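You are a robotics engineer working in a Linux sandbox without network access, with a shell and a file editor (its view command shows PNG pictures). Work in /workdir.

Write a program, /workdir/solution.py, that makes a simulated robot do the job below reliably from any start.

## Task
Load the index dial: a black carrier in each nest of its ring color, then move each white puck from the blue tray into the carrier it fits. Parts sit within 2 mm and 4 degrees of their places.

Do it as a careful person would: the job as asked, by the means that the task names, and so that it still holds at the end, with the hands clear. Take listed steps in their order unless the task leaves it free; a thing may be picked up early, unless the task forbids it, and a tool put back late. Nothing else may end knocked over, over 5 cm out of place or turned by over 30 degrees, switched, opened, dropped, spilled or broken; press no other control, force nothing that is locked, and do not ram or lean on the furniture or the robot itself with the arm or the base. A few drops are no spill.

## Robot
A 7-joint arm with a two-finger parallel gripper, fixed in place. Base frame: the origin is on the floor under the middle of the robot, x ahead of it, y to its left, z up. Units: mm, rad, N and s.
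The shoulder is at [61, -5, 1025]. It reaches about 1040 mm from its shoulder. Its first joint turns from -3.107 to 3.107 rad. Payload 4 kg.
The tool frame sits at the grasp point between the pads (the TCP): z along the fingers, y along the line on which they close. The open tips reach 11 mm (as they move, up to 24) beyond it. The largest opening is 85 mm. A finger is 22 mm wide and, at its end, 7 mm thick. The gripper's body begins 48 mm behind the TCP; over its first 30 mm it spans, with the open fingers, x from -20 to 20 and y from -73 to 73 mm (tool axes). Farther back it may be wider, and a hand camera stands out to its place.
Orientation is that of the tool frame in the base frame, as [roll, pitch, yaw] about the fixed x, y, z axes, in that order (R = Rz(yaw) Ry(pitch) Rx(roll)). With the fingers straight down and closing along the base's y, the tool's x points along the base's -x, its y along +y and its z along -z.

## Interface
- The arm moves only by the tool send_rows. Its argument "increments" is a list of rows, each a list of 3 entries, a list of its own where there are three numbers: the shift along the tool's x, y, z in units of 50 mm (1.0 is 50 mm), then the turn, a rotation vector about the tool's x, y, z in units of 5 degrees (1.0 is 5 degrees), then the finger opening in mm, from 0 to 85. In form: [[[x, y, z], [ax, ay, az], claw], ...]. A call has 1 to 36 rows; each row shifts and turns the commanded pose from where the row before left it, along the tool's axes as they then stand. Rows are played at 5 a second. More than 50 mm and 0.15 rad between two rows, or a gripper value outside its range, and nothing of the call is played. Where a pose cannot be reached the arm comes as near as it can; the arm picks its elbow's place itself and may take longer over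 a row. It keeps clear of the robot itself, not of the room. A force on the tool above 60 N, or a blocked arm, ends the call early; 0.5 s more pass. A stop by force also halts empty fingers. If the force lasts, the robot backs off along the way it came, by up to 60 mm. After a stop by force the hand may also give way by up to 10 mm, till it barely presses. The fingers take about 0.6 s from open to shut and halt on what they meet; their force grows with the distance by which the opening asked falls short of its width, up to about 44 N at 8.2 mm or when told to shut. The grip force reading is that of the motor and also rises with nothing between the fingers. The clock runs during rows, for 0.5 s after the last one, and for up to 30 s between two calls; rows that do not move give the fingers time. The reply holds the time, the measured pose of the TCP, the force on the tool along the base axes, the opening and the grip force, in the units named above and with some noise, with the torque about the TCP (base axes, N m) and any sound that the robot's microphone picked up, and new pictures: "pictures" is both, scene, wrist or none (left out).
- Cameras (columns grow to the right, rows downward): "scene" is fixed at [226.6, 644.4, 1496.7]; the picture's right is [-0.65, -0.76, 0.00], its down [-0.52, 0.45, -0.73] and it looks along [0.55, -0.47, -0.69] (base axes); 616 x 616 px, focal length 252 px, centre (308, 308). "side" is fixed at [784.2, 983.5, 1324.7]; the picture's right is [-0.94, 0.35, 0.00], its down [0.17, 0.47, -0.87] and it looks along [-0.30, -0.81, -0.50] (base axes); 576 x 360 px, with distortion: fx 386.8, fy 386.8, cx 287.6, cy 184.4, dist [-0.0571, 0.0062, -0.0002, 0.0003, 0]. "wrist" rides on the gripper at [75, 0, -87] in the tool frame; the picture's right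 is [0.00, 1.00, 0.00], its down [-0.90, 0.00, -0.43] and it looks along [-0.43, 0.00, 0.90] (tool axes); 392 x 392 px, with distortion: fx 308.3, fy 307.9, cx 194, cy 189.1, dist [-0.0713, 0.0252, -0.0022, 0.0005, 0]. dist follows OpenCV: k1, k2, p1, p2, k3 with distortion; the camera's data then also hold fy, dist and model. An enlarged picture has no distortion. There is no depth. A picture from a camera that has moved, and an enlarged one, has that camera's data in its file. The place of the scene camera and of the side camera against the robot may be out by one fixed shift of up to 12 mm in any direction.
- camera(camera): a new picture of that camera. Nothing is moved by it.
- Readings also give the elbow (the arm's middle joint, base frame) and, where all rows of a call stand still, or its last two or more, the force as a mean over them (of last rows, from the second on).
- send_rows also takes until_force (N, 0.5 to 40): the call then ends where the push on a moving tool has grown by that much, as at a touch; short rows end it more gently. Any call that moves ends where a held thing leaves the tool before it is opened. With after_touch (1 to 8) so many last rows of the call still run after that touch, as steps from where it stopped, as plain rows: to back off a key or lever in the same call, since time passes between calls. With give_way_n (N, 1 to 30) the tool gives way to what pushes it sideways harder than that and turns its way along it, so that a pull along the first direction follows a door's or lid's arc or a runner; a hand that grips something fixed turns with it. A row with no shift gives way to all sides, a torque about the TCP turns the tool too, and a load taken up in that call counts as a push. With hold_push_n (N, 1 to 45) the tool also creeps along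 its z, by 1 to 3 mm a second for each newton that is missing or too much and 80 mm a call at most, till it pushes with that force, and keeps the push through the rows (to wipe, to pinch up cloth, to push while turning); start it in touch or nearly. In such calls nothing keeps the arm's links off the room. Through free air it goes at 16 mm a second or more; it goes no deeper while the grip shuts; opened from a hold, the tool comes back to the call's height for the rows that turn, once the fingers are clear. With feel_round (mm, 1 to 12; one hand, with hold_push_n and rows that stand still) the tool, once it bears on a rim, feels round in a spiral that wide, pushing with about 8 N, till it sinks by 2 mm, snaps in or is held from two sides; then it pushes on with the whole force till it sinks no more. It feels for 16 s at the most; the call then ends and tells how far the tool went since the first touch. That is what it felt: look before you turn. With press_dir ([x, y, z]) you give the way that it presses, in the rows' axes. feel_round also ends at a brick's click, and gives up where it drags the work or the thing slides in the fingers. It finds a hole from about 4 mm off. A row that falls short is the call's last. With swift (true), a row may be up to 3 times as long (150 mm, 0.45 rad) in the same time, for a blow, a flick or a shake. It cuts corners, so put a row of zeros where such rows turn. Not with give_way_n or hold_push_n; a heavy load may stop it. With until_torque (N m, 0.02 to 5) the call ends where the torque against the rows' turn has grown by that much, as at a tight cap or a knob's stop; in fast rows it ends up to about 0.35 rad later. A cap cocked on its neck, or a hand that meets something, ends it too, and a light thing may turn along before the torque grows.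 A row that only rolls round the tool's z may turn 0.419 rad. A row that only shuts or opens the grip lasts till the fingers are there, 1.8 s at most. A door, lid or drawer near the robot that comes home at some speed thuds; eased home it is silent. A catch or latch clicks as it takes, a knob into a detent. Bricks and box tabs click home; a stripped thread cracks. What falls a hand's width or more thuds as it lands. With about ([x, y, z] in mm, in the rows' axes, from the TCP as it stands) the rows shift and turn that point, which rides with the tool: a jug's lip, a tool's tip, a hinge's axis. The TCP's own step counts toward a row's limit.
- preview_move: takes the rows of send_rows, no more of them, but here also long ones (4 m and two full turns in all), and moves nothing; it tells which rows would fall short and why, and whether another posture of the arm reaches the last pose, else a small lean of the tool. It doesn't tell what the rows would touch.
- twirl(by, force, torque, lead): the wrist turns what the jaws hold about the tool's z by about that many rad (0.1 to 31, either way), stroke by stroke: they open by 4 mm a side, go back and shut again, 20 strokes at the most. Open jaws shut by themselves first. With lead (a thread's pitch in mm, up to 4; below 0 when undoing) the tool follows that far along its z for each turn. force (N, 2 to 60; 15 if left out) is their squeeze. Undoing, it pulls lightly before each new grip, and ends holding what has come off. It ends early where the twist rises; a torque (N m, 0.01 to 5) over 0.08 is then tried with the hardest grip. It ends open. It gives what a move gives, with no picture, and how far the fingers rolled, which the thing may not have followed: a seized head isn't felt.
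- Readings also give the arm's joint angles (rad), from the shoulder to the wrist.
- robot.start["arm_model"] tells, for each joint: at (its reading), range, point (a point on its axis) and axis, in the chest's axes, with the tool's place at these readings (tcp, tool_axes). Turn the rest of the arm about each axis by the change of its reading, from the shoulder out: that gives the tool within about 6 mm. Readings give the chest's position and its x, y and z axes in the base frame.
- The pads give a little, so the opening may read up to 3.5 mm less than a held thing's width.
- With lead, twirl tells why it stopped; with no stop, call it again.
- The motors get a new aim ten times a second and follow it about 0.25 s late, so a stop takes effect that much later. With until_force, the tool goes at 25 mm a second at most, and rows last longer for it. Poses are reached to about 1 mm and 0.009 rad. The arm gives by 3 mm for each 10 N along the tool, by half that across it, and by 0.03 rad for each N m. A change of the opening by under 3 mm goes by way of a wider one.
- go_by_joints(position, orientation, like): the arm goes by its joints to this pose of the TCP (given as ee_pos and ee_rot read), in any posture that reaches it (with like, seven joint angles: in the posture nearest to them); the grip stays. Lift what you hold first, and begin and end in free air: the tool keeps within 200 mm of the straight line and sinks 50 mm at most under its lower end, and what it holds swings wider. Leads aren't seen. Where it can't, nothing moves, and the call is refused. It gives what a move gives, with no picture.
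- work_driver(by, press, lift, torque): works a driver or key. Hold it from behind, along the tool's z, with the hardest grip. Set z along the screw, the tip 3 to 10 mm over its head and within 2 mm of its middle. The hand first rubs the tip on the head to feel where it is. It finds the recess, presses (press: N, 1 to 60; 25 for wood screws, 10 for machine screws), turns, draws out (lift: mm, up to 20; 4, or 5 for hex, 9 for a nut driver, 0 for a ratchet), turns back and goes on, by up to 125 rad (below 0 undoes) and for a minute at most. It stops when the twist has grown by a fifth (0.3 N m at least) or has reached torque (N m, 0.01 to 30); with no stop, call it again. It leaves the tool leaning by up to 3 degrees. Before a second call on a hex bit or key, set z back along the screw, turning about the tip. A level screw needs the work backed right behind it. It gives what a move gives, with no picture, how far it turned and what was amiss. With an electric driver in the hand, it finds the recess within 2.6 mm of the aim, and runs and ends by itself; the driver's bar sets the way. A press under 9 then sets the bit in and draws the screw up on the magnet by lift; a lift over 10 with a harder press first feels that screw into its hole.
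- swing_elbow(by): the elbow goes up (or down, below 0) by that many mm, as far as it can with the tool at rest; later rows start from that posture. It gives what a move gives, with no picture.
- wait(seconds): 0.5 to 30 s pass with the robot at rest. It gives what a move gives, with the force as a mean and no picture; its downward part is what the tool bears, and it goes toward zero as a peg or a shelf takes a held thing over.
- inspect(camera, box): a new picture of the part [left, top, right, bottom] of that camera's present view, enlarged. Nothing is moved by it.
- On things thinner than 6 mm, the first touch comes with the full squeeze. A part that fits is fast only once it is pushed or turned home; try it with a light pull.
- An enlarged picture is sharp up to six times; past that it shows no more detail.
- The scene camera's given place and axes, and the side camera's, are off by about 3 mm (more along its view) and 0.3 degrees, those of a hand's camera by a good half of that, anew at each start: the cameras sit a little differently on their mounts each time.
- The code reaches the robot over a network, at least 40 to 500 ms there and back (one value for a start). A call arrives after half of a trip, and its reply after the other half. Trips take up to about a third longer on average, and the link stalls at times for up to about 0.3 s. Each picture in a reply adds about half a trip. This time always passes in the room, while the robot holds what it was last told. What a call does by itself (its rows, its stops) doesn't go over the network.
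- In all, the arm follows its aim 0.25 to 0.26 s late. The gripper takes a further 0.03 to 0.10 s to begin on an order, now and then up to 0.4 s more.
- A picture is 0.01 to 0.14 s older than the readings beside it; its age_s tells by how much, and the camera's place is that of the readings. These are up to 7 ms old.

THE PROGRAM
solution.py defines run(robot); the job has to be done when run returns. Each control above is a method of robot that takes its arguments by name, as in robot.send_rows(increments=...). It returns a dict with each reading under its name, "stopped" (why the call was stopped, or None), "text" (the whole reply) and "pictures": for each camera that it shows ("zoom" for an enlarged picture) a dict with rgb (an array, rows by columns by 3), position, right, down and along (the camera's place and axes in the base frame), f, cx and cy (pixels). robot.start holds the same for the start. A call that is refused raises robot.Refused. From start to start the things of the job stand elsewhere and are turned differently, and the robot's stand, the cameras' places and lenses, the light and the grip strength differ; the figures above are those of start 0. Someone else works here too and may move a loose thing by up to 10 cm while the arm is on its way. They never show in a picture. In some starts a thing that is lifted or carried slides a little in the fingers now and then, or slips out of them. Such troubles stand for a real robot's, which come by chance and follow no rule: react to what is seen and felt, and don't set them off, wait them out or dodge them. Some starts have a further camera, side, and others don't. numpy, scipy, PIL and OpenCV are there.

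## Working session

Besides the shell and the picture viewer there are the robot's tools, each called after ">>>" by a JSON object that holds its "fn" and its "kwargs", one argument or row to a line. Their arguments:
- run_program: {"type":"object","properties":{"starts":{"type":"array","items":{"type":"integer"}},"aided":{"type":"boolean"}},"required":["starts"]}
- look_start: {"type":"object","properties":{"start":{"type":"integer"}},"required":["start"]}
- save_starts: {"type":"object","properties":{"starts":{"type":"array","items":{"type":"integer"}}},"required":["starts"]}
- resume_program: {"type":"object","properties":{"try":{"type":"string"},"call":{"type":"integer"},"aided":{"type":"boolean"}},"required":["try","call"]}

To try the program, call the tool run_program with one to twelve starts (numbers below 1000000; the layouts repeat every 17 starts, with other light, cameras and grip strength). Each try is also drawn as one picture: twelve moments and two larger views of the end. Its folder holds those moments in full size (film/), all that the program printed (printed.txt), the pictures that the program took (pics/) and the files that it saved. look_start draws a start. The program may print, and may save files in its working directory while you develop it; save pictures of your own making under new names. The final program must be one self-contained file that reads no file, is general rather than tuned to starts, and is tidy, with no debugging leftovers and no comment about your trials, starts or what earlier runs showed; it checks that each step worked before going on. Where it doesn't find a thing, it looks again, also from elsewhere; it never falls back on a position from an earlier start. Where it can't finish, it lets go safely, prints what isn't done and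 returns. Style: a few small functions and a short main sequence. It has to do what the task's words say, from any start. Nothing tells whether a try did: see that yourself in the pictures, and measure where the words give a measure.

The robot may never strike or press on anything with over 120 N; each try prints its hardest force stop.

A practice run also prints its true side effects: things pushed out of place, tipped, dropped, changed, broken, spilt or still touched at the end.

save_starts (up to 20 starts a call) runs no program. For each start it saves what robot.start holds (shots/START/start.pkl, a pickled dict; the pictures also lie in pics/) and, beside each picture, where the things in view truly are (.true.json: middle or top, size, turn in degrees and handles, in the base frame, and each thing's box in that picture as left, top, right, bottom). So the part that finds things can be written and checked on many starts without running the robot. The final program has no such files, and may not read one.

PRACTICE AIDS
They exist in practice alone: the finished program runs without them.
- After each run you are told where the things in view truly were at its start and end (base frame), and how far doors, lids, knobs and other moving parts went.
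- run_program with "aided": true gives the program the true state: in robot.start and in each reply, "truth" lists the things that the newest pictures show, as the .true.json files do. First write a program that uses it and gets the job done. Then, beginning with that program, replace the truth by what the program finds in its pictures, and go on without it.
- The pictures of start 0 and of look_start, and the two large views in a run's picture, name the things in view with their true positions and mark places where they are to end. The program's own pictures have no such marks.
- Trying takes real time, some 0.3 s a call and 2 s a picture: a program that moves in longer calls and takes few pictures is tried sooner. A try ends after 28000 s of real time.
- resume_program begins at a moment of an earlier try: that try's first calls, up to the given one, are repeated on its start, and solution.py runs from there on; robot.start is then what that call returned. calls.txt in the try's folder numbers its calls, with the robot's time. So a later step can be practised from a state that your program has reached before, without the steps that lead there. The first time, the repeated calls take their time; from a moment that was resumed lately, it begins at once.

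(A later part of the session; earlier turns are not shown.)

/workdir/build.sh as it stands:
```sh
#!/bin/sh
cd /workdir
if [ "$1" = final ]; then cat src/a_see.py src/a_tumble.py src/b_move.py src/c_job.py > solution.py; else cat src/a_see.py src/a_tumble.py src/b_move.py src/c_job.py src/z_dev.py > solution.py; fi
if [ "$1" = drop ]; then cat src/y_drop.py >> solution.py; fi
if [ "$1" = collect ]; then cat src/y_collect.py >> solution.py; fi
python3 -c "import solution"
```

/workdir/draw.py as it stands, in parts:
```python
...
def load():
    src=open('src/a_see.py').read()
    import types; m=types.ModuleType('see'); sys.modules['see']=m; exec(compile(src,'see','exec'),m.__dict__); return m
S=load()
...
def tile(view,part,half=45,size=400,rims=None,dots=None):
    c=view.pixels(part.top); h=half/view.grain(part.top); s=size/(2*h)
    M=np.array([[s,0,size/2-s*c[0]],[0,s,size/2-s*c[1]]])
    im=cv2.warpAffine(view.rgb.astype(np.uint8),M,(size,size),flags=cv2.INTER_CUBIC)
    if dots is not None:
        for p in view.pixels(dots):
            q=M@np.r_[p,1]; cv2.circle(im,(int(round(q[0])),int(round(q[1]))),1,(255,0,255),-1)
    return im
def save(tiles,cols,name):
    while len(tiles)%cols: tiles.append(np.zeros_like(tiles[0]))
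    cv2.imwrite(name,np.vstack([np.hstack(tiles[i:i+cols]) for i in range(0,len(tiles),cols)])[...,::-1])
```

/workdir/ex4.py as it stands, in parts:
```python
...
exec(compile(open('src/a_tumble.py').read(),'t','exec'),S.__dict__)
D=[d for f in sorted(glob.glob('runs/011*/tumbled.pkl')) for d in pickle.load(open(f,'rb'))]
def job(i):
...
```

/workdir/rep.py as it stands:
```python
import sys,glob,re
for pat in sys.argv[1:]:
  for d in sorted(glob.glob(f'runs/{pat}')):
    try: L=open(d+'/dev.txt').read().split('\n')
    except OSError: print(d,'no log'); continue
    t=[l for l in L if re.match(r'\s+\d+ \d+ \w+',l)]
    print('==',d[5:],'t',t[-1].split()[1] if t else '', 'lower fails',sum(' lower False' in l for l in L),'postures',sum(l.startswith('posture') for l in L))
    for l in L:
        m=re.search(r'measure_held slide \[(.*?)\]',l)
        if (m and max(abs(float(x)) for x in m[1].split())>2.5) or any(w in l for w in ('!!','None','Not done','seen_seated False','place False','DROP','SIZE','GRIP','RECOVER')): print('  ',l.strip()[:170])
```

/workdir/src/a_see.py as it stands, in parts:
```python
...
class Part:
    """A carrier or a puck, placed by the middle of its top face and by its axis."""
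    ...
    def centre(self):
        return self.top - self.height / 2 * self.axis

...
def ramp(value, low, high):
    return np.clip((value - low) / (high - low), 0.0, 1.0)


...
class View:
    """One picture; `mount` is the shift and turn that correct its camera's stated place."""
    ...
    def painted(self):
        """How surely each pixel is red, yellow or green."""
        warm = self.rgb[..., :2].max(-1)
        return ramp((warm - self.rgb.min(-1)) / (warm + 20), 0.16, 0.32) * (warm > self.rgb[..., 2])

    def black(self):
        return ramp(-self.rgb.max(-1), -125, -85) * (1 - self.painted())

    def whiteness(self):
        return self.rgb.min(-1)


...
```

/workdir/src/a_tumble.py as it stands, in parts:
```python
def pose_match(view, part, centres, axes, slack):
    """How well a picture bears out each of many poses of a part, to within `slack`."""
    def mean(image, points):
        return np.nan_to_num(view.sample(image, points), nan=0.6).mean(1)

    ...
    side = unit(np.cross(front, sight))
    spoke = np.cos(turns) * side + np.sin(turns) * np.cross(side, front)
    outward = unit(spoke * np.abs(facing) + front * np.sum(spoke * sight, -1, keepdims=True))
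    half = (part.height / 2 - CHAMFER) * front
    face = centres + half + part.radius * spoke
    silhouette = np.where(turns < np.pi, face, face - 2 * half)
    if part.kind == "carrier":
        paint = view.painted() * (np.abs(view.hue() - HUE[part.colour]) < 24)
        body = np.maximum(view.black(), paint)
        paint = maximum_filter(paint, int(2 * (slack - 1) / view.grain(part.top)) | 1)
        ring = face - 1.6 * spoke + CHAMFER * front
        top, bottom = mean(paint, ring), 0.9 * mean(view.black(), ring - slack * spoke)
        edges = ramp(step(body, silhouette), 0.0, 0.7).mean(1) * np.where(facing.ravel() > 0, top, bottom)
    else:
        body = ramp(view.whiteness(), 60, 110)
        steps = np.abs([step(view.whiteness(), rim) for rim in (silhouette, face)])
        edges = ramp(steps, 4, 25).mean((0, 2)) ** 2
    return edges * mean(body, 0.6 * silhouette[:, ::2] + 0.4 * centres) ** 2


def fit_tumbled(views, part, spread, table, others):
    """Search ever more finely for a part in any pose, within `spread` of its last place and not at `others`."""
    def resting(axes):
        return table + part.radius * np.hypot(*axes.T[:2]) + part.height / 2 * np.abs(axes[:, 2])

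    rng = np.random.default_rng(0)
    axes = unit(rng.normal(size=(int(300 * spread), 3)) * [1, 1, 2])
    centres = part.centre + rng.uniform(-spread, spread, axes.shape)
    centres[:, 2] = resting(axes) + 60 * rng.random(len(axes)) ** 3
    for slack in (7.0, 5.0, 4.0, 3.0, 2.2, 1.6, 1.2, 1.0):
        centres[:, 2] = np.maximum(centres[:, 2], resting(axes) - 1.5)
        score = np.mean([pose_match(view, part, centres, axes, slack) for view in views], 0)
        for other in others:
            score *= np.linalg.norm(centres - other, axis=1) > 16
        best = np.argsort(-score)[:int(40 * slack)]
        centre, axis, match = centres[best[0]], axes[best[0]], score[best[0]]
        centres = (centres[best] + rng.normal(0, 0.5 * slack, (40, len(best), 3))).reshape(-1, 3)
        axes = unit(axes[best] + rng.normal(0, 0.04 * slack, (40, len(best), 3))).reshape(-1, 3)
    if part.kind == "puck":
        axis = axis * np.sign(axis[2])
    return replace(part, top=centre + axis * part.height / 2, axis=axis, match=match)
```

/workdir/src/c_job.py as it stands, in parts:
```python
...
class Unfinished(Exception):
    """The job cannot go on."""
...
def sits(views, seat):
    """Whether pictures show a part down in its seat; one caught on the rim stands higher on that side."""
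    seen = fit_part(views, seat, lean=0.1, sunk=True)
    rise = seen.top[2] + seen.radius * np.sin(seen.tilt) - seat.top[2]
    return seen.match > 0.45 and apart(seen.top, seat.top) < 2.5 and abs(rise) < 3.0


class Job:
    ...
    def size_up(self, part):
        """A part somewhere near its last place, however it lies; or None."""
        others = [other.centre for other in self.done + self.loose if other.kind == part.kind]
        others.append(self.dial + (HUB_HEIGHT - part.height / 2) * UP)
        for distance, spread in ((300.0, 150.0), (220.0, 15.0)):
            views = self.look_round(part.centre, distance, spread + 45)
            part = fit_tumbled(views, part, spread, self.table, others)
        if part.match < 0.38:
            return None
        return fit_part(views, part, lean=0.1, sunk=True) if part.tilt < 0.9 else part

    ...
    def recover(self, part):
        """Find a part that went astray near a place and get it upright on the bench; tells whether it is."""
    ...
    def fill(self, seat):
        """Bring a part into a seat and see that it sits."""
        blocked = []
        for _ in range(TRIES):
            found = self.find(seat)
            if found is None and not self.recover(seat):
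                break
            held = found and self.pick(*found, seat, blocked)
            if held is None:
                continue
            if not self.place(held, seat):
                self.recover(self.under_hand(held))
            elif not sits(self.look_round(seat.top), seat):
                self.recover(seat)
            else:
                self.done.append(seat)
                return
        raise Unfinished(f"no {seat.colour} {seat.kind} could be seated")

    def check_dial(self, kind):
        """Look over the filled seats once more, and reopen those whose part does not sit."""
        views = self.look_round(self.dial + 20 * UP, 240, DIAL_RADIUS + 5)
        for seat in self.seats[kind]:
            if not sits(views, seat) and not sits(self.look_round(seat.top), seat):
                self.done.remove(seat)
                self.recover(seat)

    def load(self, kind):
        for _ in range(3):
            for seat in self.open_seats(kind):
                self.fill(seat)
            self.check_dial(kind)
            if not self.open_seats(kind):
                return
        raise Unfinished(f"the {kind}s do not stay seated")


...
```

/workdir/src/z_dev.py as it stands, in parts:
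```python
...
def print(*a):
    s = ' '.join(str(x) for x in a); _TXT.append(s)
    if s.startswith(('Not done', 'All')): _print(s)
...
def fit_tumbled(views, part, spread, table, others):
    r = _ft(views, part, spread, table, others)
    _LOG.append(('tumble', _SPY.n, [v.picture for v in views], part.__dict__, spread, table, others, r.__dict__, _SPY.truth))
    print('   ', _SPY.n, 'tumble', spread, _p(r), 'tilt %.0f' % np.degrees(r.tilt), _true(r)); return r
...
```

```bash
cd /workdir && grep -h 'tumble' runs/016_start52/dev.txt | cut -c1-130; cat > ex9.py <<'E'
from draw import *
import glob
exec(compile(open('src/a_tumble.py').read(),'t','exec'),S.__dict__)
def tumbles(pat):
    for f in sorted(glob.glob(f'runs/{pat}/log.pkl')):
        mount=None
        for e in pickle.load(open(f,'rb')):
            if e[0]=='dial': mount=e[1][1]
            if e[0]=='tumble': yield f.split('/')[1],e[1],[S.View(p,mount) for p in e[2]],S.Part(**e[3]),e[4],e[5],e[6],S.Part(**e[7]),e[8]
if __name__=='__main__':
    T=[]
    for run,n,V,g,spread,table,others,r,truth in tumbles('016_start52'):
        if 185<n<200: T+=[v.rgb.astype(np.uint8) for v in V]
    save(T,3,'t_52.png')
    M={}
    for run,n,V,g,spread,table,others,r,truth in tumbles('01[56]*'):
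        th=[t for t in truth if 'test '+g.kind in t['name']]
        d=min([np.linalg.norm(r.centre-t['centre']) for t in th],default=99)
        M.setdefault((g.kind,spread,d<6),[]).append(round(float(r.match),2))
    for k in sorted(M): print(k,len(M[k]),sorted(M[k])[:12],max(M[k]))
E
python3 ex9.py
```

```text
    42 tumble 150.0 c g [611.6 -68.3 847.4] t4.5 m0.54 tilt 5  true-d [0.2 0.2 2.4] t0
    48 tumble 15.0 c g [610.6 -68.9 845.4] t2.1 m0.74 tilt 2  true-d [-0.7  0.3  0.4] t0
    64 tumble 150.0 c g [669.3  26.1 814. ] t1.1 m0.59 tilt 1  true-d [ 0.4 -0.   1. ] t0
    70 tumble 15.0 c g [669.1  25.1 813.8] t2.4 m0.65 tilt 2  true-d [ 0.5 -0.9  0.8] t0
    168 tumble 150.0 c r [599.8  46.2 794.5] t1.0 m0.58 tilt 179  true-d [ 0.7 -0.9 -0.5] t180
    174 tumble 15.0 c r [600.2  46.4 795. ] t1.9 m0.47 tilt 178  true-d [ 1.3 -0.9  0. ] t180
    192 tumble 150.0 c r [370.5 268.1 833. ] t58.0 m0.19 tilt 122  true-d [-145.1   72.7   13.7] t90
    198 tumble 15.0 c r [366.2 264.7 853.3] t63.6 m0.03 tilt 116  true-d [-140.8   62.3   33.3] t90
    229 tumble 150.0 c r [ 504.8 -126.9  856.3] t5.7 m0.26 tilt 6  true-d [ 8.5  8.7 11.3] t0
    235 tumble 15.0 c r [ 497.3 -142.4  859. ] t8.9 m0.22 tilt 9  true-d [ 0.9 -8.7 14.1] t0
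('carrier', 15.0, np.False_) 2 [0.03, 0.22] 0.22
('carrier', 15.0, np.True_) 56 [0.39, 0.45, 0.46, 0.47, 0.49, 0.49, 0.5, 0.53, 0.56, 0.57, 0.6, 0.62] 0.85
('carrier', 150.0, np.False_) 2 [0.19, 0.26] 0.26
('carrier', 150.0, np.True_) 56 [0.37, 0.43, 0.43, 0.43, 0.44, 0.46, 0.5, 0.54, 0.54, 0.55, 0.55, 0.57] 0.92
('puck', 15.0, np.False_) 2 [0.28, 0.29] 0.29
('puck', 15.0, np.True_) 43 [0.77, 0.84, 0.84, 0.86, 0.86, 0.87, 0.91, 0.92, 0.92, 0.93, 0.95, 0.95] 1.0
('puck', 150.0, np.False_) 3 [0.32, 0.39, 0.57] 0.57
('puck', 150.0, np.True_) 42 [0.63, 0.63, 0.64, 0.65, 0.76, 0.77, 0.77, 0.78, 0.8, 0.81, 0.85, 0.86] 1.0
```

View /workdir/t_52.png

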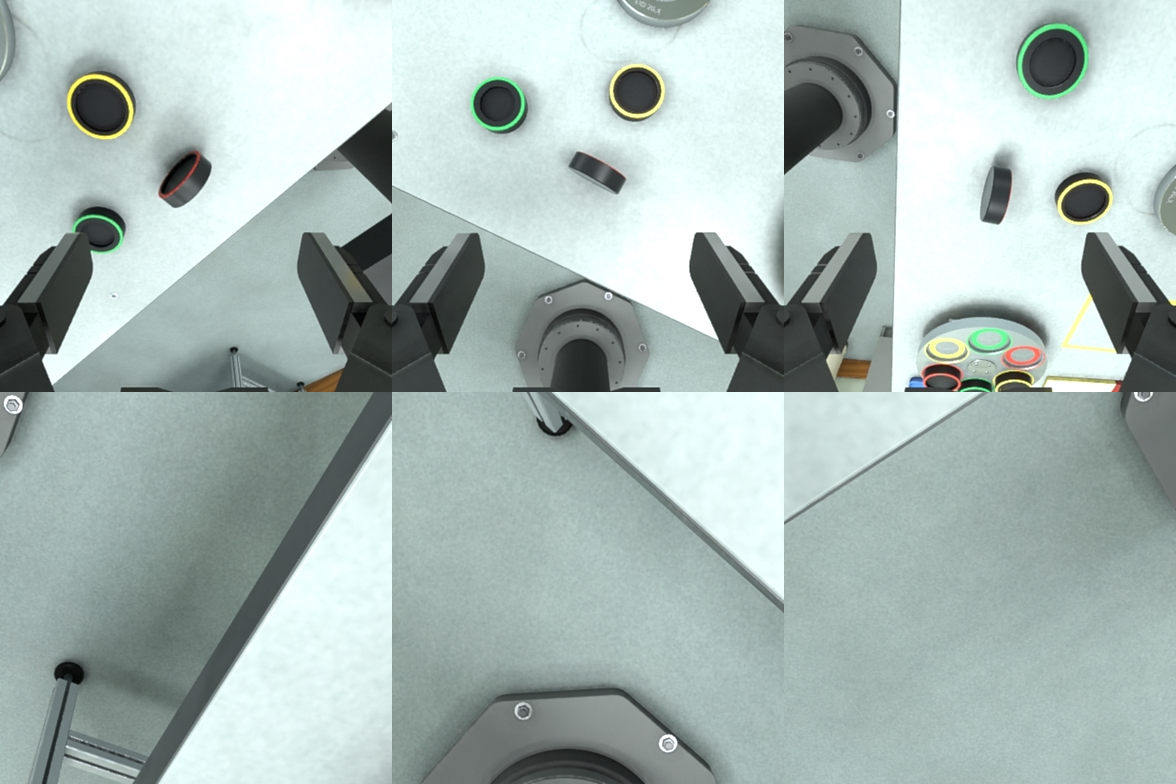

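```bash
cd /workdir && cat > ex10.py <<'E'
from ex9 import *
for run,n,V,g,spread,table,others,r,truth in tumbles('016_start52'):
    if n==192:
        g2=S.replace(g,top=np.array([515,203,833.]))
        b=S.fit_tumbled(V,g2,10,table,others); print(b.centre,b.axis,b.match)
        for sl in (7,5,4,3,2.2,1.6,1.0):
            print(sl,[round(float(S.pose_match(v,g,b.centre[None],b.axis[None],sl)[0]),2) for v in V],[round(float(S.pose_match(v,g,r.centre[None],r.axis[None],sl)[0]),2) for v in V])
        T=[]
        for v in V:
            T.append(tile(v,S.replace(b,top=b.centre),size=300))
        for f in ('black','painted'):
            for v in V:
                import copy; w=copy.copy(v); w.rgb=np.dstack([getattr(v,f)()*255]*3); T.append(tile(w,S.replace(b,top=b.centre),size=300))
        save(T,3,'t_52b.png')
E
python3 ex10.py
```

```text
[518.5 200.9 826.9] [ 1.  -0.   0.1] 0.1890623
7 [0.66, 0.44, 0.07] [0.0, 0.72, 0.2]
5 [0.6, 0.41, 0.13] [0.0, 0.69, 0.17]
4 [0.56, 0.42, 0.15] [0.0, 0.64, 0.16]
3 [0.45, 0.39, 0.13] [0.0, 0.61, 0.16]
2.2 [0.37, 0.34, 0.11] [0.0, 0.58, 0.15]
1.6 [0.31, 0.29, 0.09] [0.0, 0.55, 0.13]
1.0 [0.26, 0.22, 0.08] [0.0, 0.46, 0.1]
```

View /workdir/t_52b.png

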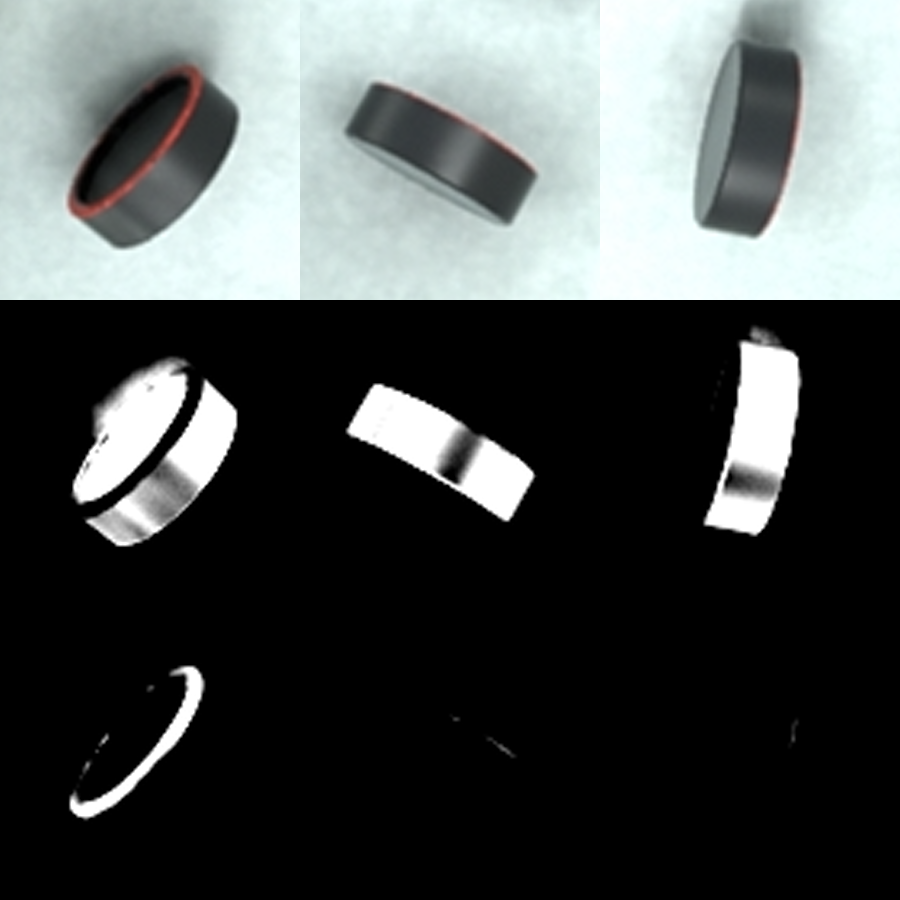

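```bash
cd /workdir && cat > ex11.py <<'E'
from ex9 import *
from multiprocessing import Pool
src=open('src/a_tumble.py').read()
def variant(k):
    s=src
    if k>=1: s=s.replace("score = np.mean([pose_match(view, part, centres, axes, slack) for view in views], 0)","score = np.sqrt([pose_match(view, part, centres, axes, slack) for view in views]).mean(0) ** 2")
    if k>=2:
        s=s.replace("        body = np.maximum(view.black(), paint)\n","        bright = view.rgb.max(-1)\n        dark = ramp(-bright / np.percentile(bright, 70), %s) * (1 - view.painted())\n        body = np.maximum(dark, paint)\n"%{2:'-0.8, -0.55',3:'-0.85, -0.65'}[k]).replace("0.9 * mean(view.black(),","0.9 * mean(dark,")
    return s
D=[d for d in tumbles('01[56]*') if d[3].kind=='carrier' and (d[4]==15 or d[7].tilt>0.3 or d[7].match<0.5)]
for d in [d for f in sorted(glob.glob('runs/011*/tumbled.pkl')) for d in pickle.load(open(f,'rb'))]:
    if d['kind']=='carrier':
        c=np.array(d['true']['centre']); others=[np.array(o['centre']) for o in d['truth'] if 'test carrier' in o['name'] and o['centre']!=list(c)]+[d['dial']-2*S.UP]
        D.append(('011',0,[S.View(p,d['mount']) for p in d['wide']],S.Part('carrier',d['colour'],d['near'],S.UP),150,d['dial'][2]-32,others,None,[d['true']]))
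def job(a):
    k,i=a; run,n,V,g,spread,table,others,r,truth=D[i]
    exec(variant(k),S.__dict__); b=S.fit_tumbled(V,g,spread,table,others)
    t=min([t for t in truth if 'test '+g.kind in t['name']],key=lambda t:np.linalg.norm(b.centre-t['centre']))
    return spread,np.linalg.norm(b.centre-t['centre']),abs(np.degrees(b.tilt)-t['tilt']),b.match,t['tilt']
if __name__=='__main__':
    np.set_printoptions(precision=2); print(len(D))
    for k in map(int,sys.argv[1:]):
        with Pool(2) as P: R=np.array(P.map(job,[(k,i) for i in range(len(D))]))
        for sp in (150,15):
            r=R[R[:,0]==sp]; ok=(r[:,1]<7)&(r[:,2]<20)
            print(k,sp,'ok',ok.sum(),'err',np.percentile(r[ok,1],[50,100]),'tilt',np.percentile(r[ok,2],[50,100]),'m',np.sort(r[ok,3])[:4],'bad',r[~ok][:,1:].round(2).tolist())
E
time python3 ex11.py 1 2 3
```

```text
96
1 150 ok 36 err [1.15 2.78] tilt [1.7  8.64] m [0.37 0.37 0.38 0.39] bad [[19.72, 129.46, 0.12, 0.0], [16.6, 115.24, 0.11, 0.0]]
1 15 ok 56 err [0.96 1.99] tilt [1.78 4.05] m [0.33 0.39 0.41 0.45] bad [[164.78, 23.89, 0.01, 90.0], [15.53, 107.14, 0.22, 0.0]]
2 150 ok 37 err [1.15 3.09] tilt [1.8  8.39] m [0.39 0.39 0.39 0.41] bad [[15.57, 10.8, 0.12, 0.0]]
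2 15 ok 56 err [0.87 1.62] tilt [2.58 5.28] m [0.42 0.43 0.47 0.51] bad [[163.08, 26.87, 0.02, 90.0], [16.11, 136.07, 0.28, 0.0]]
3 150 ok 35 err [1.42 5.44] tilt [ 1.9  11.32] m [0.24 0.28 0.32 0.35] bad [[15.53, 26.22, 0.14, 0.0], [9.92, 7.56, 0.29, 24.0], [149.89, 128.61, 0.32, 20.0]]
3 15 ok 56 err [0.95 1.68] tilt [2.68 5.57] m [0.34 0.39 0.43 0.44] bad [[149.11, 19.68, 0.04, 90.0], [15.74, 139.72, 0.29, 0.0]]
real	7m16.678s
user	12m34.247s
sys	0m32.689s
```

```bash
cd /workdir && python3 - <<'E'
s=open('src/a_tumble.py').read()
s=s.replace("score = np.mean([pose_match(view, part, centres, axes, slack) for view in views], 0)","score = np.sqrt([pose_match(view, part, centres, axes, slack) for view in views]).mean(0) ** 2")
s=s.replace("body = np.maximum(view.black(), paint)","body = np.maximum(view.dark(), paint)").replace("0.9 * mean(view.black(),","0.9 * mean(view.dark(),")
open('src/a_tumble.py','w').write(s)
s=open('src/a_see.py').read()
s=s.replace('''    def whiteness(self):''','''    def dark(self):
        """Unpainted and darker than most of the picture, as black plastic is even where it shines."""
        bright = self.rgb.max(-1)
        return ramp(-bright / (np.percentile(bright, 70) + 1), -0.8, -0.55) * (1 - self.painted())

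    def whiteness(self):''')
open('src/a_see.py','w').write(s)
s=open('src/c_job.py').read()
s=s.replace("if part.match < 0.38:","if part.match < 0.35:")
s=s.replace('''            if found is None and not self.recover(seat):
                break
''','''            if found is None and not self.recover(seat):
                return
''')
s=s.replace('''                self.done.append(seat)
                return
        raise Unfinished(f"no {seat.colour} {seat.kind} could be seated")
''','''                self.done.append(seat)
                return
''')
s=s.replace('''        for seat in self.seats[kind]:
            if not sits(views, seat) and''','''        for seat in [seat for seat in self.done if seat.kind == kind]:
            if not sits(views, seat) and''')
s=s.replace('''raise Unfinished(f"the {kind}s do not stay seated")''','''raise Unfinished(f"not every {kind} could be found and seated")''')
open('src/c_job.py','w').write(s)
E
./build.sh
```

```text
(no output)
```

>>> {"fn": "run_program", "kwargs": {
  "starts": [55,56,57,58,59,60,61,62,63],
  "aided": true
}}

```text
start 55: the program ran to its end; ended at 530 s after 358 calls; force stops 0; side effects: none; picture: runs/017_start55/film.png
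truly, at the start (base frame, mm): small test carrier middle [589.0, 80.0, 804.0], turned -59.0 degrees; small test puck middle [646.0, -229.0, 808.0], turned -173.0 degrees; medium test carrier middle [748.0, 408.0, 804.0], turned -23.0 degrees; medium test puck middle [701.0, -313.0, 808.0], turned -90.0 degrees; large test carrier middle [647.0, 302.0, 804.0], turned 87.0 degrees; large test puck middle [620.0, -167.0, 808.0], turned -90.0 degrees; small test carrier middle [696.0, 74.0, 804.0], turned 168.0 degrees; small test puck middle [700.0, -166.0, 808.0], turned -90.0 degrees; medium test carrier middle [599.0, 199.0, 804.0], turned -167.0 degrees; medium test puck middle [701.0, -240.0, 808.0], turned -90.0 degrees; large test carrier middle [689.0, 216.0, 804.0], turned 13.0 degrees; large test puck middle [608.0, -300.0, 808.0], turned 77.0 degrees; infeed tray middle [661.0, -237.0, 800.0], turned -90.0 degrees
truly, at the end (base frame, mm): small test carrier middle [654.0, 14.0, 836.0], turned -16.0 degrees; small test puck middle [655.0, -118.0, 849.0], turned -151.0 degrees; medium test carrier middle [597.0, -19.0, 836.0], turned -16.0 degrees; medium test puck middle [711.0, -84.0, 849.0], turned 41.0 degrees; large test carrier middle [711.0, -18.0, 836.0], turned -1.0 degrees; large test puck middle [712.0, -18.0, 849.0], turned -44.0 degrees; small test carrier middle [654.0, -119.0, 836.0], turned 94.0 degrees; small test puck middle [654.0, 15.0, 849.0], turned -37.0 degrees; medium test carrier middle [711.0, -84.0, 836.0], turned -135.0 degrees; medium test puck middle [597.0, -19.0, 849.0], turned -9.0 degrees; large test carrier middle [597.0, -86.0, 836.0], turned -89.0 degrees; large test puck middle [597.0, -86.0, 849.0], turned 20.0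 degrees; infeed tray middle [660.0, -238.0, 800.0], turned -90.0 degrees; notepad middle [865.0, -180.0, 799.0], turned -87.0 degrees; ring gauge middle [855.0, 280.0, 802.0], turned -90.0 degrees; puck middle [1023.0, 36.0, 808.0], turned -90.0 degrees
truly, parts that move: zero button slides from 0 (shut) to 4 (open) mm: -0 at the start, -0 to -0 on the way, -0 at the end; read button slides from 0 (shut) to 4 (open) mm: -0 at the start, -0 to -0 on the way, -0 at the end

start 56: the program ran to its end; ended at 567 s after 371 calls; force stops 0; side effects: none; picture: runs/017_start56/film.png
truly, at the start (base frame, mm): small test carrier middle [663.0, 81.0, 804.0], turned 71.0 degrees; small test puck middle [558.0, -258.0, 808.0], turned -92.0 degrees; medium test carrier middle [647.0, 280.0, 804.0], turned 176.0 degrees; medium test puck middle [615.0, -334.0, 808.0], turned -9.0 degrees; large test carrier middle [502.0, 368.0, 804.0], turned -102.0 degrees; large test puck middle [560.0, -184.0, 808.0], turned -92.0 degrees; small test carrier middle [652.0, 173.0, 804.0], turned -58.0 degrees; small test puck middle [640.0, -187.0, 808.0], turned -92.0 degrees; medium test carrier middle [664.0, 371.0, 804.0], turned -104.0 degrees; medium test puck middle [638.0, -260.0, 808.0], turned -92.0 degrees; large test carrier middle [541.0, 157.0, 804.0], turned -50.0 degrees; large test puck middle [555.0, -331.0, 808.0], turned -92.0 degrees; infeed tray middle [598.0, -256.0, 800.0], turned -92.0 degrees
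truly, at the end (base frame, mm): small test carrier middle [604.0, -119.0, 836.0], turned 3.0 degrees; small test puck middle [605.0, -119.0, 849.0], turned -65.0 degrees; medium test carrier middle [661.0, -85.0, 836.0], turned -128.0 degrees; medium test puck middle [660.0, -84.0, 849.0], turned 119.0 degrees; large test carrier middle [661.0, -19.0, 836.0], turned -139.0 degrees; large test puck middle [661.0, -19.0, 849.0], turned -57.0 degrees; small test carrier middle [604.0, 14.0, 836.0], turned -74.0 degrees; small test puck middle [604.0, 15.0, 849.0], turned -58.0 degrees; medium test carrier middle [547.0, -19.0, 836.0], turned -68.0 degrees; medium test puck middle [547.0, -20.0, 849.0], turned -8.0 degrees; large test carrier middle [547.0, -86.0, 836.0], turned -120.0 degrees; large test puck middle [547.0, -86.0, 849.0], turned -126.0 degrees; infeed tray middle [598.0, -256.0, 800.0], turned -92.0 degrees; notepad middle [815.0, -180.0, 799.0], turned -87.0 degrees; ring gauge middle [805.0, 280.0, 802.0], turned -90.0 degrees; puck middle [973.0, 36.0, 808.0], turned -90.0 degrees
truly, parts that move: bench scale tare button slides from 0 (shut) to 2 (open) mm: -0 at the start, -0 to -0 on the way, -0 at the end; zero button slides from 0 (shut) to 4 (open) mm: -0 at the start, -0 to -0 on the way, -0 at the end; read button slides from 0 (shut) to 4 (open) mm: -0 at the start, -0 to -0 on the way, -0 at the end

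start 57: the program ran to its end; ended at 554 s after 331 calls; force stops 0; side effects: none; picture: runs/017_start57/film.png
truly, at the start (base frame, mm): small test carrier middle [482.0, 315.0, 804.0], turned 178.0 degrees; small test puck middle [420.0, -318.0, 808.0], turned -78.0 degrees; medium test carrier middle [459.0, 91.0, 804.0], turned -173.0 degrees; medium test puck middle [514.0, -373.0, 808.0], turned -78.0 degrees; large test carrier middle [481.0, 195.0, 804.0], turned -25.0 degrees; large test puck middle [405.0, -246.0, 808.0], turned -78.0 degrees; small test carrier middle [362.0, 17.0, 804.0], turned 136.0 degrees; small test puck middle [493.0, -215.0, 808.0], turned 11.0 degrees; medium test carrier middle [549.0, 43.0, 804.0], turned -52.0 degrees; medium test puck middle [522.0, -302.0, 808.0], turned 1.0 degrees; large test carrier middle [396.0, 311.0, 804.0], turned 122.0 degrees; large test puck middle [436.0, -390.0, 808.0], turned -78.0 degrees; infeed tray middle [459.0, -307.0, 800.0], turned -78.0 degrees; notepad middle [665.0, -230.0, 799.0], turned -87.0 degrees; rubber stamp middle [670.0, -410.0, 834.0], turned -90.0 degrees
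truly, at the end (base frame, mm): small test carrier middle [454.0, -36.0, 836.0], turned 141.0 degrees; small test puck middle [455.0, -168.0, 849.0], turned -16.0 degrees; medium test carrier middle [396.0, -69.0, 836.0], turned -133.0 degrees; medium test puck middle [510.0, -135.0, 849.0], turned 44.0 degrees; large test carrier middle [397.0, -135.0, 836.0], turned -95.0 degrees; large test puck middle [511.0, -69.0, 849.0], turned -80.0 degrees; small test carrier middle [454.0, -168.0, 836.0], turned 95.0 degrees; small test puck middle [454.0, -36.0, 849.0], turned 74.0 degrees; medium test carrier middle [510.0, -135.0, 836.0], turned 3.0 degrees; medium test puck middle [396.0, -69.0, 849.0], turned 49.0 degrees; large test carrier middle [511.0, -69.0, 836.0], turned 19.0 degrees; large test puck middle [397.0, -136.0, 849.0], turned -69.0 degrees; infeed tray middle [459.0, -307.0, 800.0], turned -78.0 degrees; notepad middle [665.0, -230.0, 799.0], turned -87.0 degrees; ring gauge middle [655.0, 230.0, 802.0], turned -90.0 degrees; puck middle [823.0, -14.0, 808.0], turned -90.0 degrees
truly, parts that move: bench scale tare button slides from 0 (shut) to 2 (open) mm: -0 at the start, -0 to -0 on the way, -0 at the end

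start 58: the program ran to its end; ended at 502 s after 341 calls; force stops 0; side effects: none; picture: runs/017_start58/film.png
truly, at the start (base frame, mm): small test carrier middle [698.0, 403.0, 804.0], turned 52.0 degrees; small test puck middle [628.0, -272.0, 808.0], turned -90.0 degrees; medium test carrier middle [607.0, 113.0, 804.0], turned 119.0 degrees; medium test puck middle [728.0, -340.0, 808.0], turned 123.0 degrees; large test carrier middle [574.0, 249.0, 804.0], turned -79.0 degrees; large test puck middle [619.0, -183.0, 808.0], turned -77.0 degrees; small test carrier middle [704.0, 217.0, 804.0], turned 160.0 degrees; small test puck middle [708.0, -198.0, 808.0], turned -90.0 degrees; medium test carrier middle [740.0, 102.0, 804.0], turned -86.0 degrees; medium test puck middle [698.0, -266.0, 808.0], turned -49.0 degrees; large test carrier middle [591.0, 337.0, 804.0], turned 174.0 degrees; large test puck middle [628.0, -345.0, 808.0], turned -90.0 degrees
truly, at the end (base frame, mm): small test carrier middle [655.0, 14.0, 836.0], turned 20.0 degrees; small test puck middle [654.0, -118.0, 849.0], turned -65.0 degrees; medium test carrier middle [597.0, -19.0, 836.0], turned 175.0 degrees; medium test puck middle [712.0, -84.0, 849.0], turned -179.0 degrees; large test carrier middle [597.0, -86.0, 836.0], turned 136.0 degrees; large test puck middle [712.0, -20.0, 849.0], turned -44.0 degrees; small test carrier middle [654.0, -119.0, 836.0], turned 164.0 degrees; small test puck middle [654.0, 14.0, 849.0], turned -74.0 degrees; medium test carrier middle [711.0, -85.0, 836.0], turned -34.0 degrees; medium test puck middle [597.0, -19.0, 849.0], turned 33.0 degrees; large test carrier middle [712.0, -19.0, 836.0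], turned 126.0 degrees; large test puck middle [597.0, -86.0, 849.0], turned -67.0 degrees; infeed tray middle [668.0, -269.0, 800.0], turned -90.0 degrees; notepad middle [865.0, -180.0, 799.0], turned -87.0 degrees; ring gauge middle [855.0, 280.0, 802.0], turned -90.0 degrees; puck middle [1023.0, 36.0, 808.0], turned -90.0 degrees
truly, parts that move: emergency stop knob slides from 0 (shut) to 8 (open) mm: 0 at the start, 0 to 0 on the way, 0 at the end

start 59: the program ran to its end; ended at 549 s after 323 calls; force stops 0; side effects: none; picture: runs/017_start59/film.png
truly, at the start (base frame, mm): small test carrier middle [556.0, 180.0, 804.0], turned -19.0 degrees; small test puck middle [435.0, -255.0, 808.0], turned -90.0 degrees; medium test carrier middle [615.0, 69.0, 804.0], turned -110.0 degrees; medium test puck middle [522.0, -307.0, 808.0], turned 97.0 degrees; large test carrier middle [427.0, 435.0, 804.0], turned -20.0 degrees; large test puck middle [455.0, -174.0, 808.0], turned 17.0 degrees; small test carrier middle [510.0, 334.0, 804.0], turned -89.0 degrees; small test puck middle [515.0, -181.0, 808.0], turned -90.0 degrees; medium test carrier middle [445.0, 150.0, 804.0], turned 21.0 degrees; medium test puck middle [520.0, -242.0, 808.0], turned 94.0 degrees; large test carrier middle [428.0, 253.0, 804.0], turned -89.0 degrees; large test puck middle [436.0, -329.0, 808.0], turned -90.0 degrees; ring gauge middle [705.0, 330.0, 802.0], turned -90.0 degrees; puck middle [705.0, 550.0, 804.0], turned -90.0 degrees; zero button middle [839.0, 435.0, 874.0], slid to -0.0 (shut 0.0, open 4.0)
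truly, at the end (base frame, mm): small test carrier middle [504.0, -68.0, 836.0], turned -31.0 degrees; small test puck middle [505.0, -68.0, 849.0], turned -56.0 degrees; medium test carrier middle [562.0, -35.0, 836.0], turned -80.0 degrees; medium test puck middle [562.0, -35.0, 849.0], turned -170.0 degrees; large test carrier middle [562.0, 31.0, 836.0], turned -130.0 degrees; large test puck middle [562.0, 31.0, 849.0], turned 48.0 degrees; small test carrier middle [504.0, 64.0, 836.0], turned -126.0 degrees; small test puck middle [504.0, 64.0, 849.0], turned -68.0 degrees; medium test carrier middle [448.0, 31.0, 836.0], turned 52.0 degrees; medium test puck middle [447.0, 32.0, 849.0], turned -178.0 degrees; large test carrier middle [448.0, -35.0, 836.0], turned 176.0 degrees; large test puck middle [448.0, -35.0, 849.0], turned -71.0 degrees; notepad middle [715.0, -130.0, 799.0], turned -87.0 degrees; infeed tray middle [475.0, -252.0, 800.0], turned -90.0 degrees; ring gauge middle [705.0, 330.0, 802.0], turned -90.0 degrees; puck middle [873.0, 86.0, 808.0], turned -90.0 degrees
truly, parts that move: zero button slides from 0 (shut) to 4 (open) mm: -0 at the start, -0 to -0 on the way, -0 at the end; emergency stop knob slides from 0 (shut) to 8 (open) mm: 0 at the start, 0 to 0 on the way, 0 at the end

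start 60: the program ran to its end; ended at 641 s after 339 calls; force stops 0; side effects: none; picture: runs/017_start60/film.png
truly, at the start (base frame, mm): small test carrier middle [710.0, 71.0, 804.0], turned -8.0 degrees; small test puck middle [570.0, -337.0, 808.0], turned -102.0 degrees; medium test carrier middle [664.0, 301.0, 804.0], turned -144.0 degrees; medium test puck middle [633.0, -426.0, 808.0], turned -102.0 degrees; large test carrier middle [558.0, 317.0, 804.0], turned 143.0 degrees; large test puck middle [585.0, -265.0, 808.0], turned -102.0 degrees; small test carrier middle [651.0, 191.0, 804.0], turned 68.0 degrees; small test puck middle [645.0, -293.0, 808.0], turned 81.0 degrees; medium test carrier middle [539.0, 48.0, 804.0], turned 154.0 degrees; medium test puck middle [649.0, -365.0, 808.0], turned 26.0 degrees; large test carrier middle [534.0, 184.0, 804.0], turned -109.0 degrees; large test puck middle [555.0, -409.0, 808.0], turned -102.0 degrees; infeed tray middle [610.0, -343.0, 800.0], turned -102.0 degrees
truly, at the end (base frame, mm): small test carrier middle [603.0, -168.0, 836.0], turned 2.0 degrees; small test puck middle [603.0, -168.0, 849.0], turned -69.0 degrees; medium test carrier middle [547.0, -70.0, 836.0], turned -95.0 degrees; medium test puck middle [661.0, -134.0, 849.0], turned 40.0 degrees; large test carrier middle [661.0, -70.0, 836.0], turned 51.0 degrees; large test puck middle [662.0, -70.0, 849.0], turned 150.0 degrees; small test carrier middle [605.0, -35.0, 836.0], turned 3.0 degrees; small test puck middle [604.0, -35.0, 849.0], turned 106.0 degrees; medium test carrier middle [661.0, -135.0, 836.0], turned -145.0 degrees; medium test puck middle [548.0, -70.0, 849.0], turned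 117.0 degrees; large test carrier middle [547.0, -134.0, 836.0], turned 162.0 degrees; large test puck middle [547.0, -135.0, 849.0], turned -78.0 degrees; notepad middle [815.0, -230.0, 799.0], turned -87.0 degrees; infeed tray middle [610.0, -343.0, 800.0], turned -102.0 degrees; ring gauge middle [805.0, 230.0, 802.0], turned -90.0 degrees; puck middle [973.0, -14.0, 808.0], turned -90.0 degrees
truly, parts that move: zero button slides from 0 (shut) to 4 (open) mm: -0 at the start, -0 to -0 on the way, -0 at the end; read button slides from 0 (shut) to 4 (open) mm: -0 at the start, -0 to -0 on the way, -0 at the end

start 61: the program ran to its end; ended at 622 s after 342 calls; force stops 0; side effects: none; picture: runs/017_start61/film.png
truly, at the start (base frame, mm): small test carrier middle [609.0, 200.0, 804.0], turned 96.0 degrees; small test puck middle [575.0, -210.0, 808.0], turned -99.0 degrees; medium test carrier middle [514.0, 161.0, 804.0], turned 177.0 degrees; medium test puck middle [668.0, -285.0, 808.0], turned -105.0 degrees; large test carrier middle [643.0, 355.0, 804.0], turned -82.0 degrees; large test puck middle [586.0, -137.0, 808.0], turned -99.0 degrees; small test carrier middle [786.0, 209.0, 804.0], turned -4.0 degrees; small test puck middle [665.0, -150.0, 808.0], turned -99.0 degrees; medium test carrier middle [518.0, 314.0, 804.0], turned 144.0 degrees; medium test puck middle [654.0, -222.0, 808.0], turned -99.0 degrees; large test carrier middle [806.0, 18.0, 804.0], turned 112.0 degrees; large test puck middle [563.0, -282.0, 808.0], turned -99.0 degrees
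truly, at the end (base frame, mm): small test carrier middle [604.0, -69.0, 836.0], turned 39.0 degrees; small test puck middle [604.0, -68.0, 849.0], turned -77.0 degrees; medium test carrier middle [661.0, -34.0, 836.0], turned -143.0 degrees; medium test puck middle [660.0, -34.0, 849.0], turned 55.0 degrees; large test carrier middle [661.0, 30.0, 836.0], turned -166.0 degrees; large test puck middle [661.0, 30.0, 849.0], turned -93.0 degrees; small test carrier middle [604.0, 64.0, 836.0], turned -20.0 degrees; small test puck middle [603.0, 64.0, 849.0], turned -84.0 degrees; medium test carrier middle [547.0, 31.0, 836.0], turned 169.0 degrees; medium test puck middle [547.0, 30.0, 849.0], turned -18.0 degrees; large test carrier middle [547.0, -35.0, 836.0], turned 66.0 degrees; large test puck middle [547.0, -35.0, 849.0], turned -74.0 degrees; infeed tray middle [614.0, -213.0, 800.0], turned -99.0 degrees; notepad middle [815.0, -130.0, 799.0], turned -87.0 degrees; puck middle [973.0, 86.0, 808.0], turned -90.0 degrees; ring gauge middle [726.0, 389.0, 802.0], turned -82.0 degrees
truly, parts that move: bench scale tare button slides from 0 (shut) to 2 (open) mm: -0 at the start, -0 to -0 on the way, -0 at the end; zero button slides from 0 (shut) to 4 (open) mm: -0 at the start, -0 to -0 on the way, -0 at the end; read button slides from 0 (shut) to 4 (open) mm: -0 at the start, -0 to -0 on the way, -0 at the end

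start 62: the program ran to its end; ended at 539 s after 361 calls; force stops 0; side effects: none; picture: runs/017_start62/film.png
truly, at the start (base frame, mm): small test carrier middle [453.0, 479.0, 804.0], turned 74.0 degrees; small test puck middle [495.0, -202.0, 808.0], turned -89.0 degrees; medium test carrier middle [530.0, 212.0, 804.0], turned 50.0 degrees; medium test puck middle [577.0, -274.0, 808.0], turned -89.0 degrees; large test carrier middle [663.0, 368.0, 804.0], turned 49.0 degrees; large test puck middle [494.0, -129.0, 808.0], turned -89.0 degrees; small test carrier middle [569.0, 335.0, 804.0], turned -99.0 degrees; small test puck middle [574.0, -127.0, 808.0], turned -89.0 degrees; medium test carrier middle [583.0, 527.0, 804.0], turned -73.0 degrees; medium test puck middle [575.0, -201.0, 808.0], turned -89.0 degrees; large test carrier middle [477.0, 310.0, 804.0], turned -97.0 degrees; large test puck middle [497.0, -276.0, 808.0], turned -89.0 degrees; infeed tray middle [535.0, -199.0, 800.0], turned -89.0 degrees
truly, at the end (base frame, mm): small test carrier middle [555.0, 114.0, 836.0], turned 60.0 degrees; small test puck middle [554.0, -18.0, 849.0], turned -64.0 degrees; medium test carrier middle [611.0, 15.0, 836.0], turned 18.0 degrees; medium test puck middle [612.0, 16.0, 849.0], turned 44.0 degrees; large test carrier middle [612.0, 81.0, 836.0], turned -12.0 degrees; large test puck middle [611.0, 80.0, 849.0], turned -80.0 degrees; small test carrier middle [554.0, -18.0, 836.0], turned -80.0 degrees; small test puck middle [555.0, 114.0, 849.0], turned -75.0 degrees; medium test carrier middle [496.0, 81.0, 836.0], turned -28.0 degrees; medium test puck middle [496.0, 82.0, 849.0], turned -7.0 degrees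; large test carrier middle [497.0, 14.0, 836.0], turned 146.0 degrees; large test puck middle [497.0, 15.0, 849.0], turned -72.0 degrees; notepad middle [765.0, -80.0, 799.0], turned -87.0 degrees; infeed tray middle [535.0, -199.0, 800.0], turned -89.0 degrees; ring gauge middle [757.0, 371.0, 802.0], turned -84.0 degrees; puck middle [923.0, 136.0, 808.0], turned -90.0 degrees
truly, parts that move: zero button slides from 0 (shut) to 4 (open) mm: -0 at the start, -0 to -0 on the way, -0 at the end; read button slides from 0 (shut) to 4 (open) mm: -0 at the start, -0 to -0 on the way, -0 at the end

start 63: the program ran to its end; ended at 492 s after 329 calls; force stops 0; side effects: none; picture: runs/017_start63/film.png
truly, at the start (base frame, mm): small test carrier middle [436.0, 468.0, 804.0], turned -158.0 degrees; small test puck middle [455.0, -221.0, 808.0], turned -75.0 degrees; medium test carrier middle [418.0, 195.0, 804.0], turned 8.0 degrees; medium test puck middle [567.0, -259.0, 808.0], turned -25.0 degrees; large test carrier middle [659.0, 259.0, 804.0], turned 38.0 degrees; large test puck middle [436.0, -150.0, 808.0], turned -75.0 degrees; small test carrier middle [581.0, 448.0, 804.0], turned -29.0 degrees; small test puck middle [514.0, -130.0, 808.0], turned -75.0 degrees; medium test carrier middle [530.0, 241.0, 804.0], turned 32.0 degrees; medium test puck middle [532.0, -201.0, 808.0], turned -75.0 degrees; large test carrier middle [711.0, 68.0, 804.0], turned -43.0 degrees; large test puck middle [473.0, -293.0, 808.0], turned -75.0 degrees; ring gauge middle [705.0, 380.0, 802.0], turned -90.0 degrees
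truly, at the end (base frame, mm): small test carrier middle [505.0, 114.0, 836.0], turned 158.0 degrees; small test puck middle [504.0, -18.0, 849.0], turned -46.0 degrees; medium test carrier middle [561.0, 15.0, 836.0], turned 107.0 degrees; medium test puck middle [560.0, 15.0, 849.0], turned 24.0 degrees; large test carrier middle [561.0, 81.0, 836.0], turned -23.0 degrees; large test puck middle [561.0, 81.0, 849.0], turned -76.0 degrees; small test carrier middle [505.0, -18.0, 836.0], turned -75.0 degrees; small test puck middle [505.0, 113.0, 849.0], turned -59.0 degrees; medium test carrier middle [447.0, 81.0, 836.0], turned 85.0 degrees; medium test puck middle [447.0, 81.0, 849.0], turned 5.0 degrees; large test carrier middle [446.0, 14.0, 836.0], turned -117.0 degrees; large test puck middle [447.0, 14.0, 849.0], turned -71.0 degrees; notepad middle [715.0, -80.0, 799.0], turned -87.0 degrees; infeed tray middle [493.0, -209.0, 800.0], turned -75.0 degrees; ring gauge middle [705.0, 380.0, 802.0], turned -90.0 degrees; puck middle [873.0, 136.0, 808.0], turned -90.0 degrees
truly, parts that move: zero button slides from 0 (shut) to 4 (open) mm: -0 at the start, -0 to -0 on the way, -0 at the end; emergency stop knob slides from 0 (shut) to 8 (open) mm: 0 at the start, 0 to 0 on the way, 0 at the end
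```

```bash
cd /workdir && python3 rep.py '017*' | cut -c1-140; cat st.py
```

```text
== 017_start55 t 510 lower fails 4 postures 1
== 017_start56 t 546 lower fails 1 postures 2
   76 126 pick None w 68.4
   !! 113 send_rows 178.8 [502.2, 366.8, 887.4] 46.2 ['stopped in row 5: the held thing left the tool; the commanded pose is now the measure
   113 179 place False
   126 200 size_up SIZE c r [500.7 365.6 813.4] t0.2 m0.82 tilt 0 true-d [-0.3 -0.4  0.4] t0
   126 200 recover RECOVER True
== 017_start57 t 533 lower fails 0 postures 1
   299 504 pick None w 45.9
== 017_start58 t 482 lower fails 0 postures 3
== 017_start59 t 527 lower fails 0 postures 1
== 017_start60 t 615 lower fails 1 postures 2
   151 294 pick None w 68.3
== 017_start61 t 590 lower fails 0 postures 5
   228 414 measure_held slide [1.1 0.  4.3] p r [ 1.1  0.  14.5] t1.4 m0.74
== 017_start62 t 519 lower fails 0 postures 4
   !! 35 send_rows 60.3 [566.7, 291.1, 887.6] 45.8 ['stopped in row 4: the held thing left the tool; the commanded pose is now the measured 
   35 60 place False
   48 82 size_up SIZE c g [558.2 363.7 813.2] t0.4 m0.86 tilt 0 true-d [0.1 0.7 0.2] t0
   48 82 recover RECOVER True
   60 103 measure_held slide [0.4 0.  2.9] c g [ 0.1 -0.  11.6] t0.1 m1.00
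   84 139 measure_held slide [-3.9  0.   6.7] c r [-4.2  0.  16.4] t3.5 m1.00
== 017_start63 t 473 lower fails 0 postures 1
   50 89 pick None w 68.5
   264 399 measure_held slide [0.3 0.  3.9] p r [ 0.4  0.  14.4] t0.7 m0.75
import sys,glob,re,numpy as np
np.set_printoptions(precision=1,suppress=True,linewidth=200)
rows={}
for pat in sys.argv[1:]:
  for f in sorted(glob.glob(f'runs/{pat}/dev.txt')):
    for l in open(f):
        m=re.match(r'\s+(\d+) (\w+) ([cp]) (\w) \[(.*?)\] t([\d.]+) m([\d.]+) d \[(.*?)\](?:\s+true-d \[(.*?)\] t(\S+))?',l)
        if m:
            d=np.array(m[8].split(),float); td=np.array(m[9].split(),float) if m[9] else np.zeros(3)
            rows.setdefault((m[2],m[3]),[]).append([np.hypot(*d[:2]),abs(d[2]),float(m[6]),1-float(m[7]),np.hypot(*td[:2]),abs(td[2]),float(m[10] or 0)])
print('dxy dz tilt 1-match | true xy z truetilt : median / 95% / max')
for k,v in sorted(rows.items()):
    v=np.array(v); print(k,len(v),' | '.join('%.2f %.2f %.2f'%tuple(np.percentile(c,[50,95,100])) for c in v.T))
```

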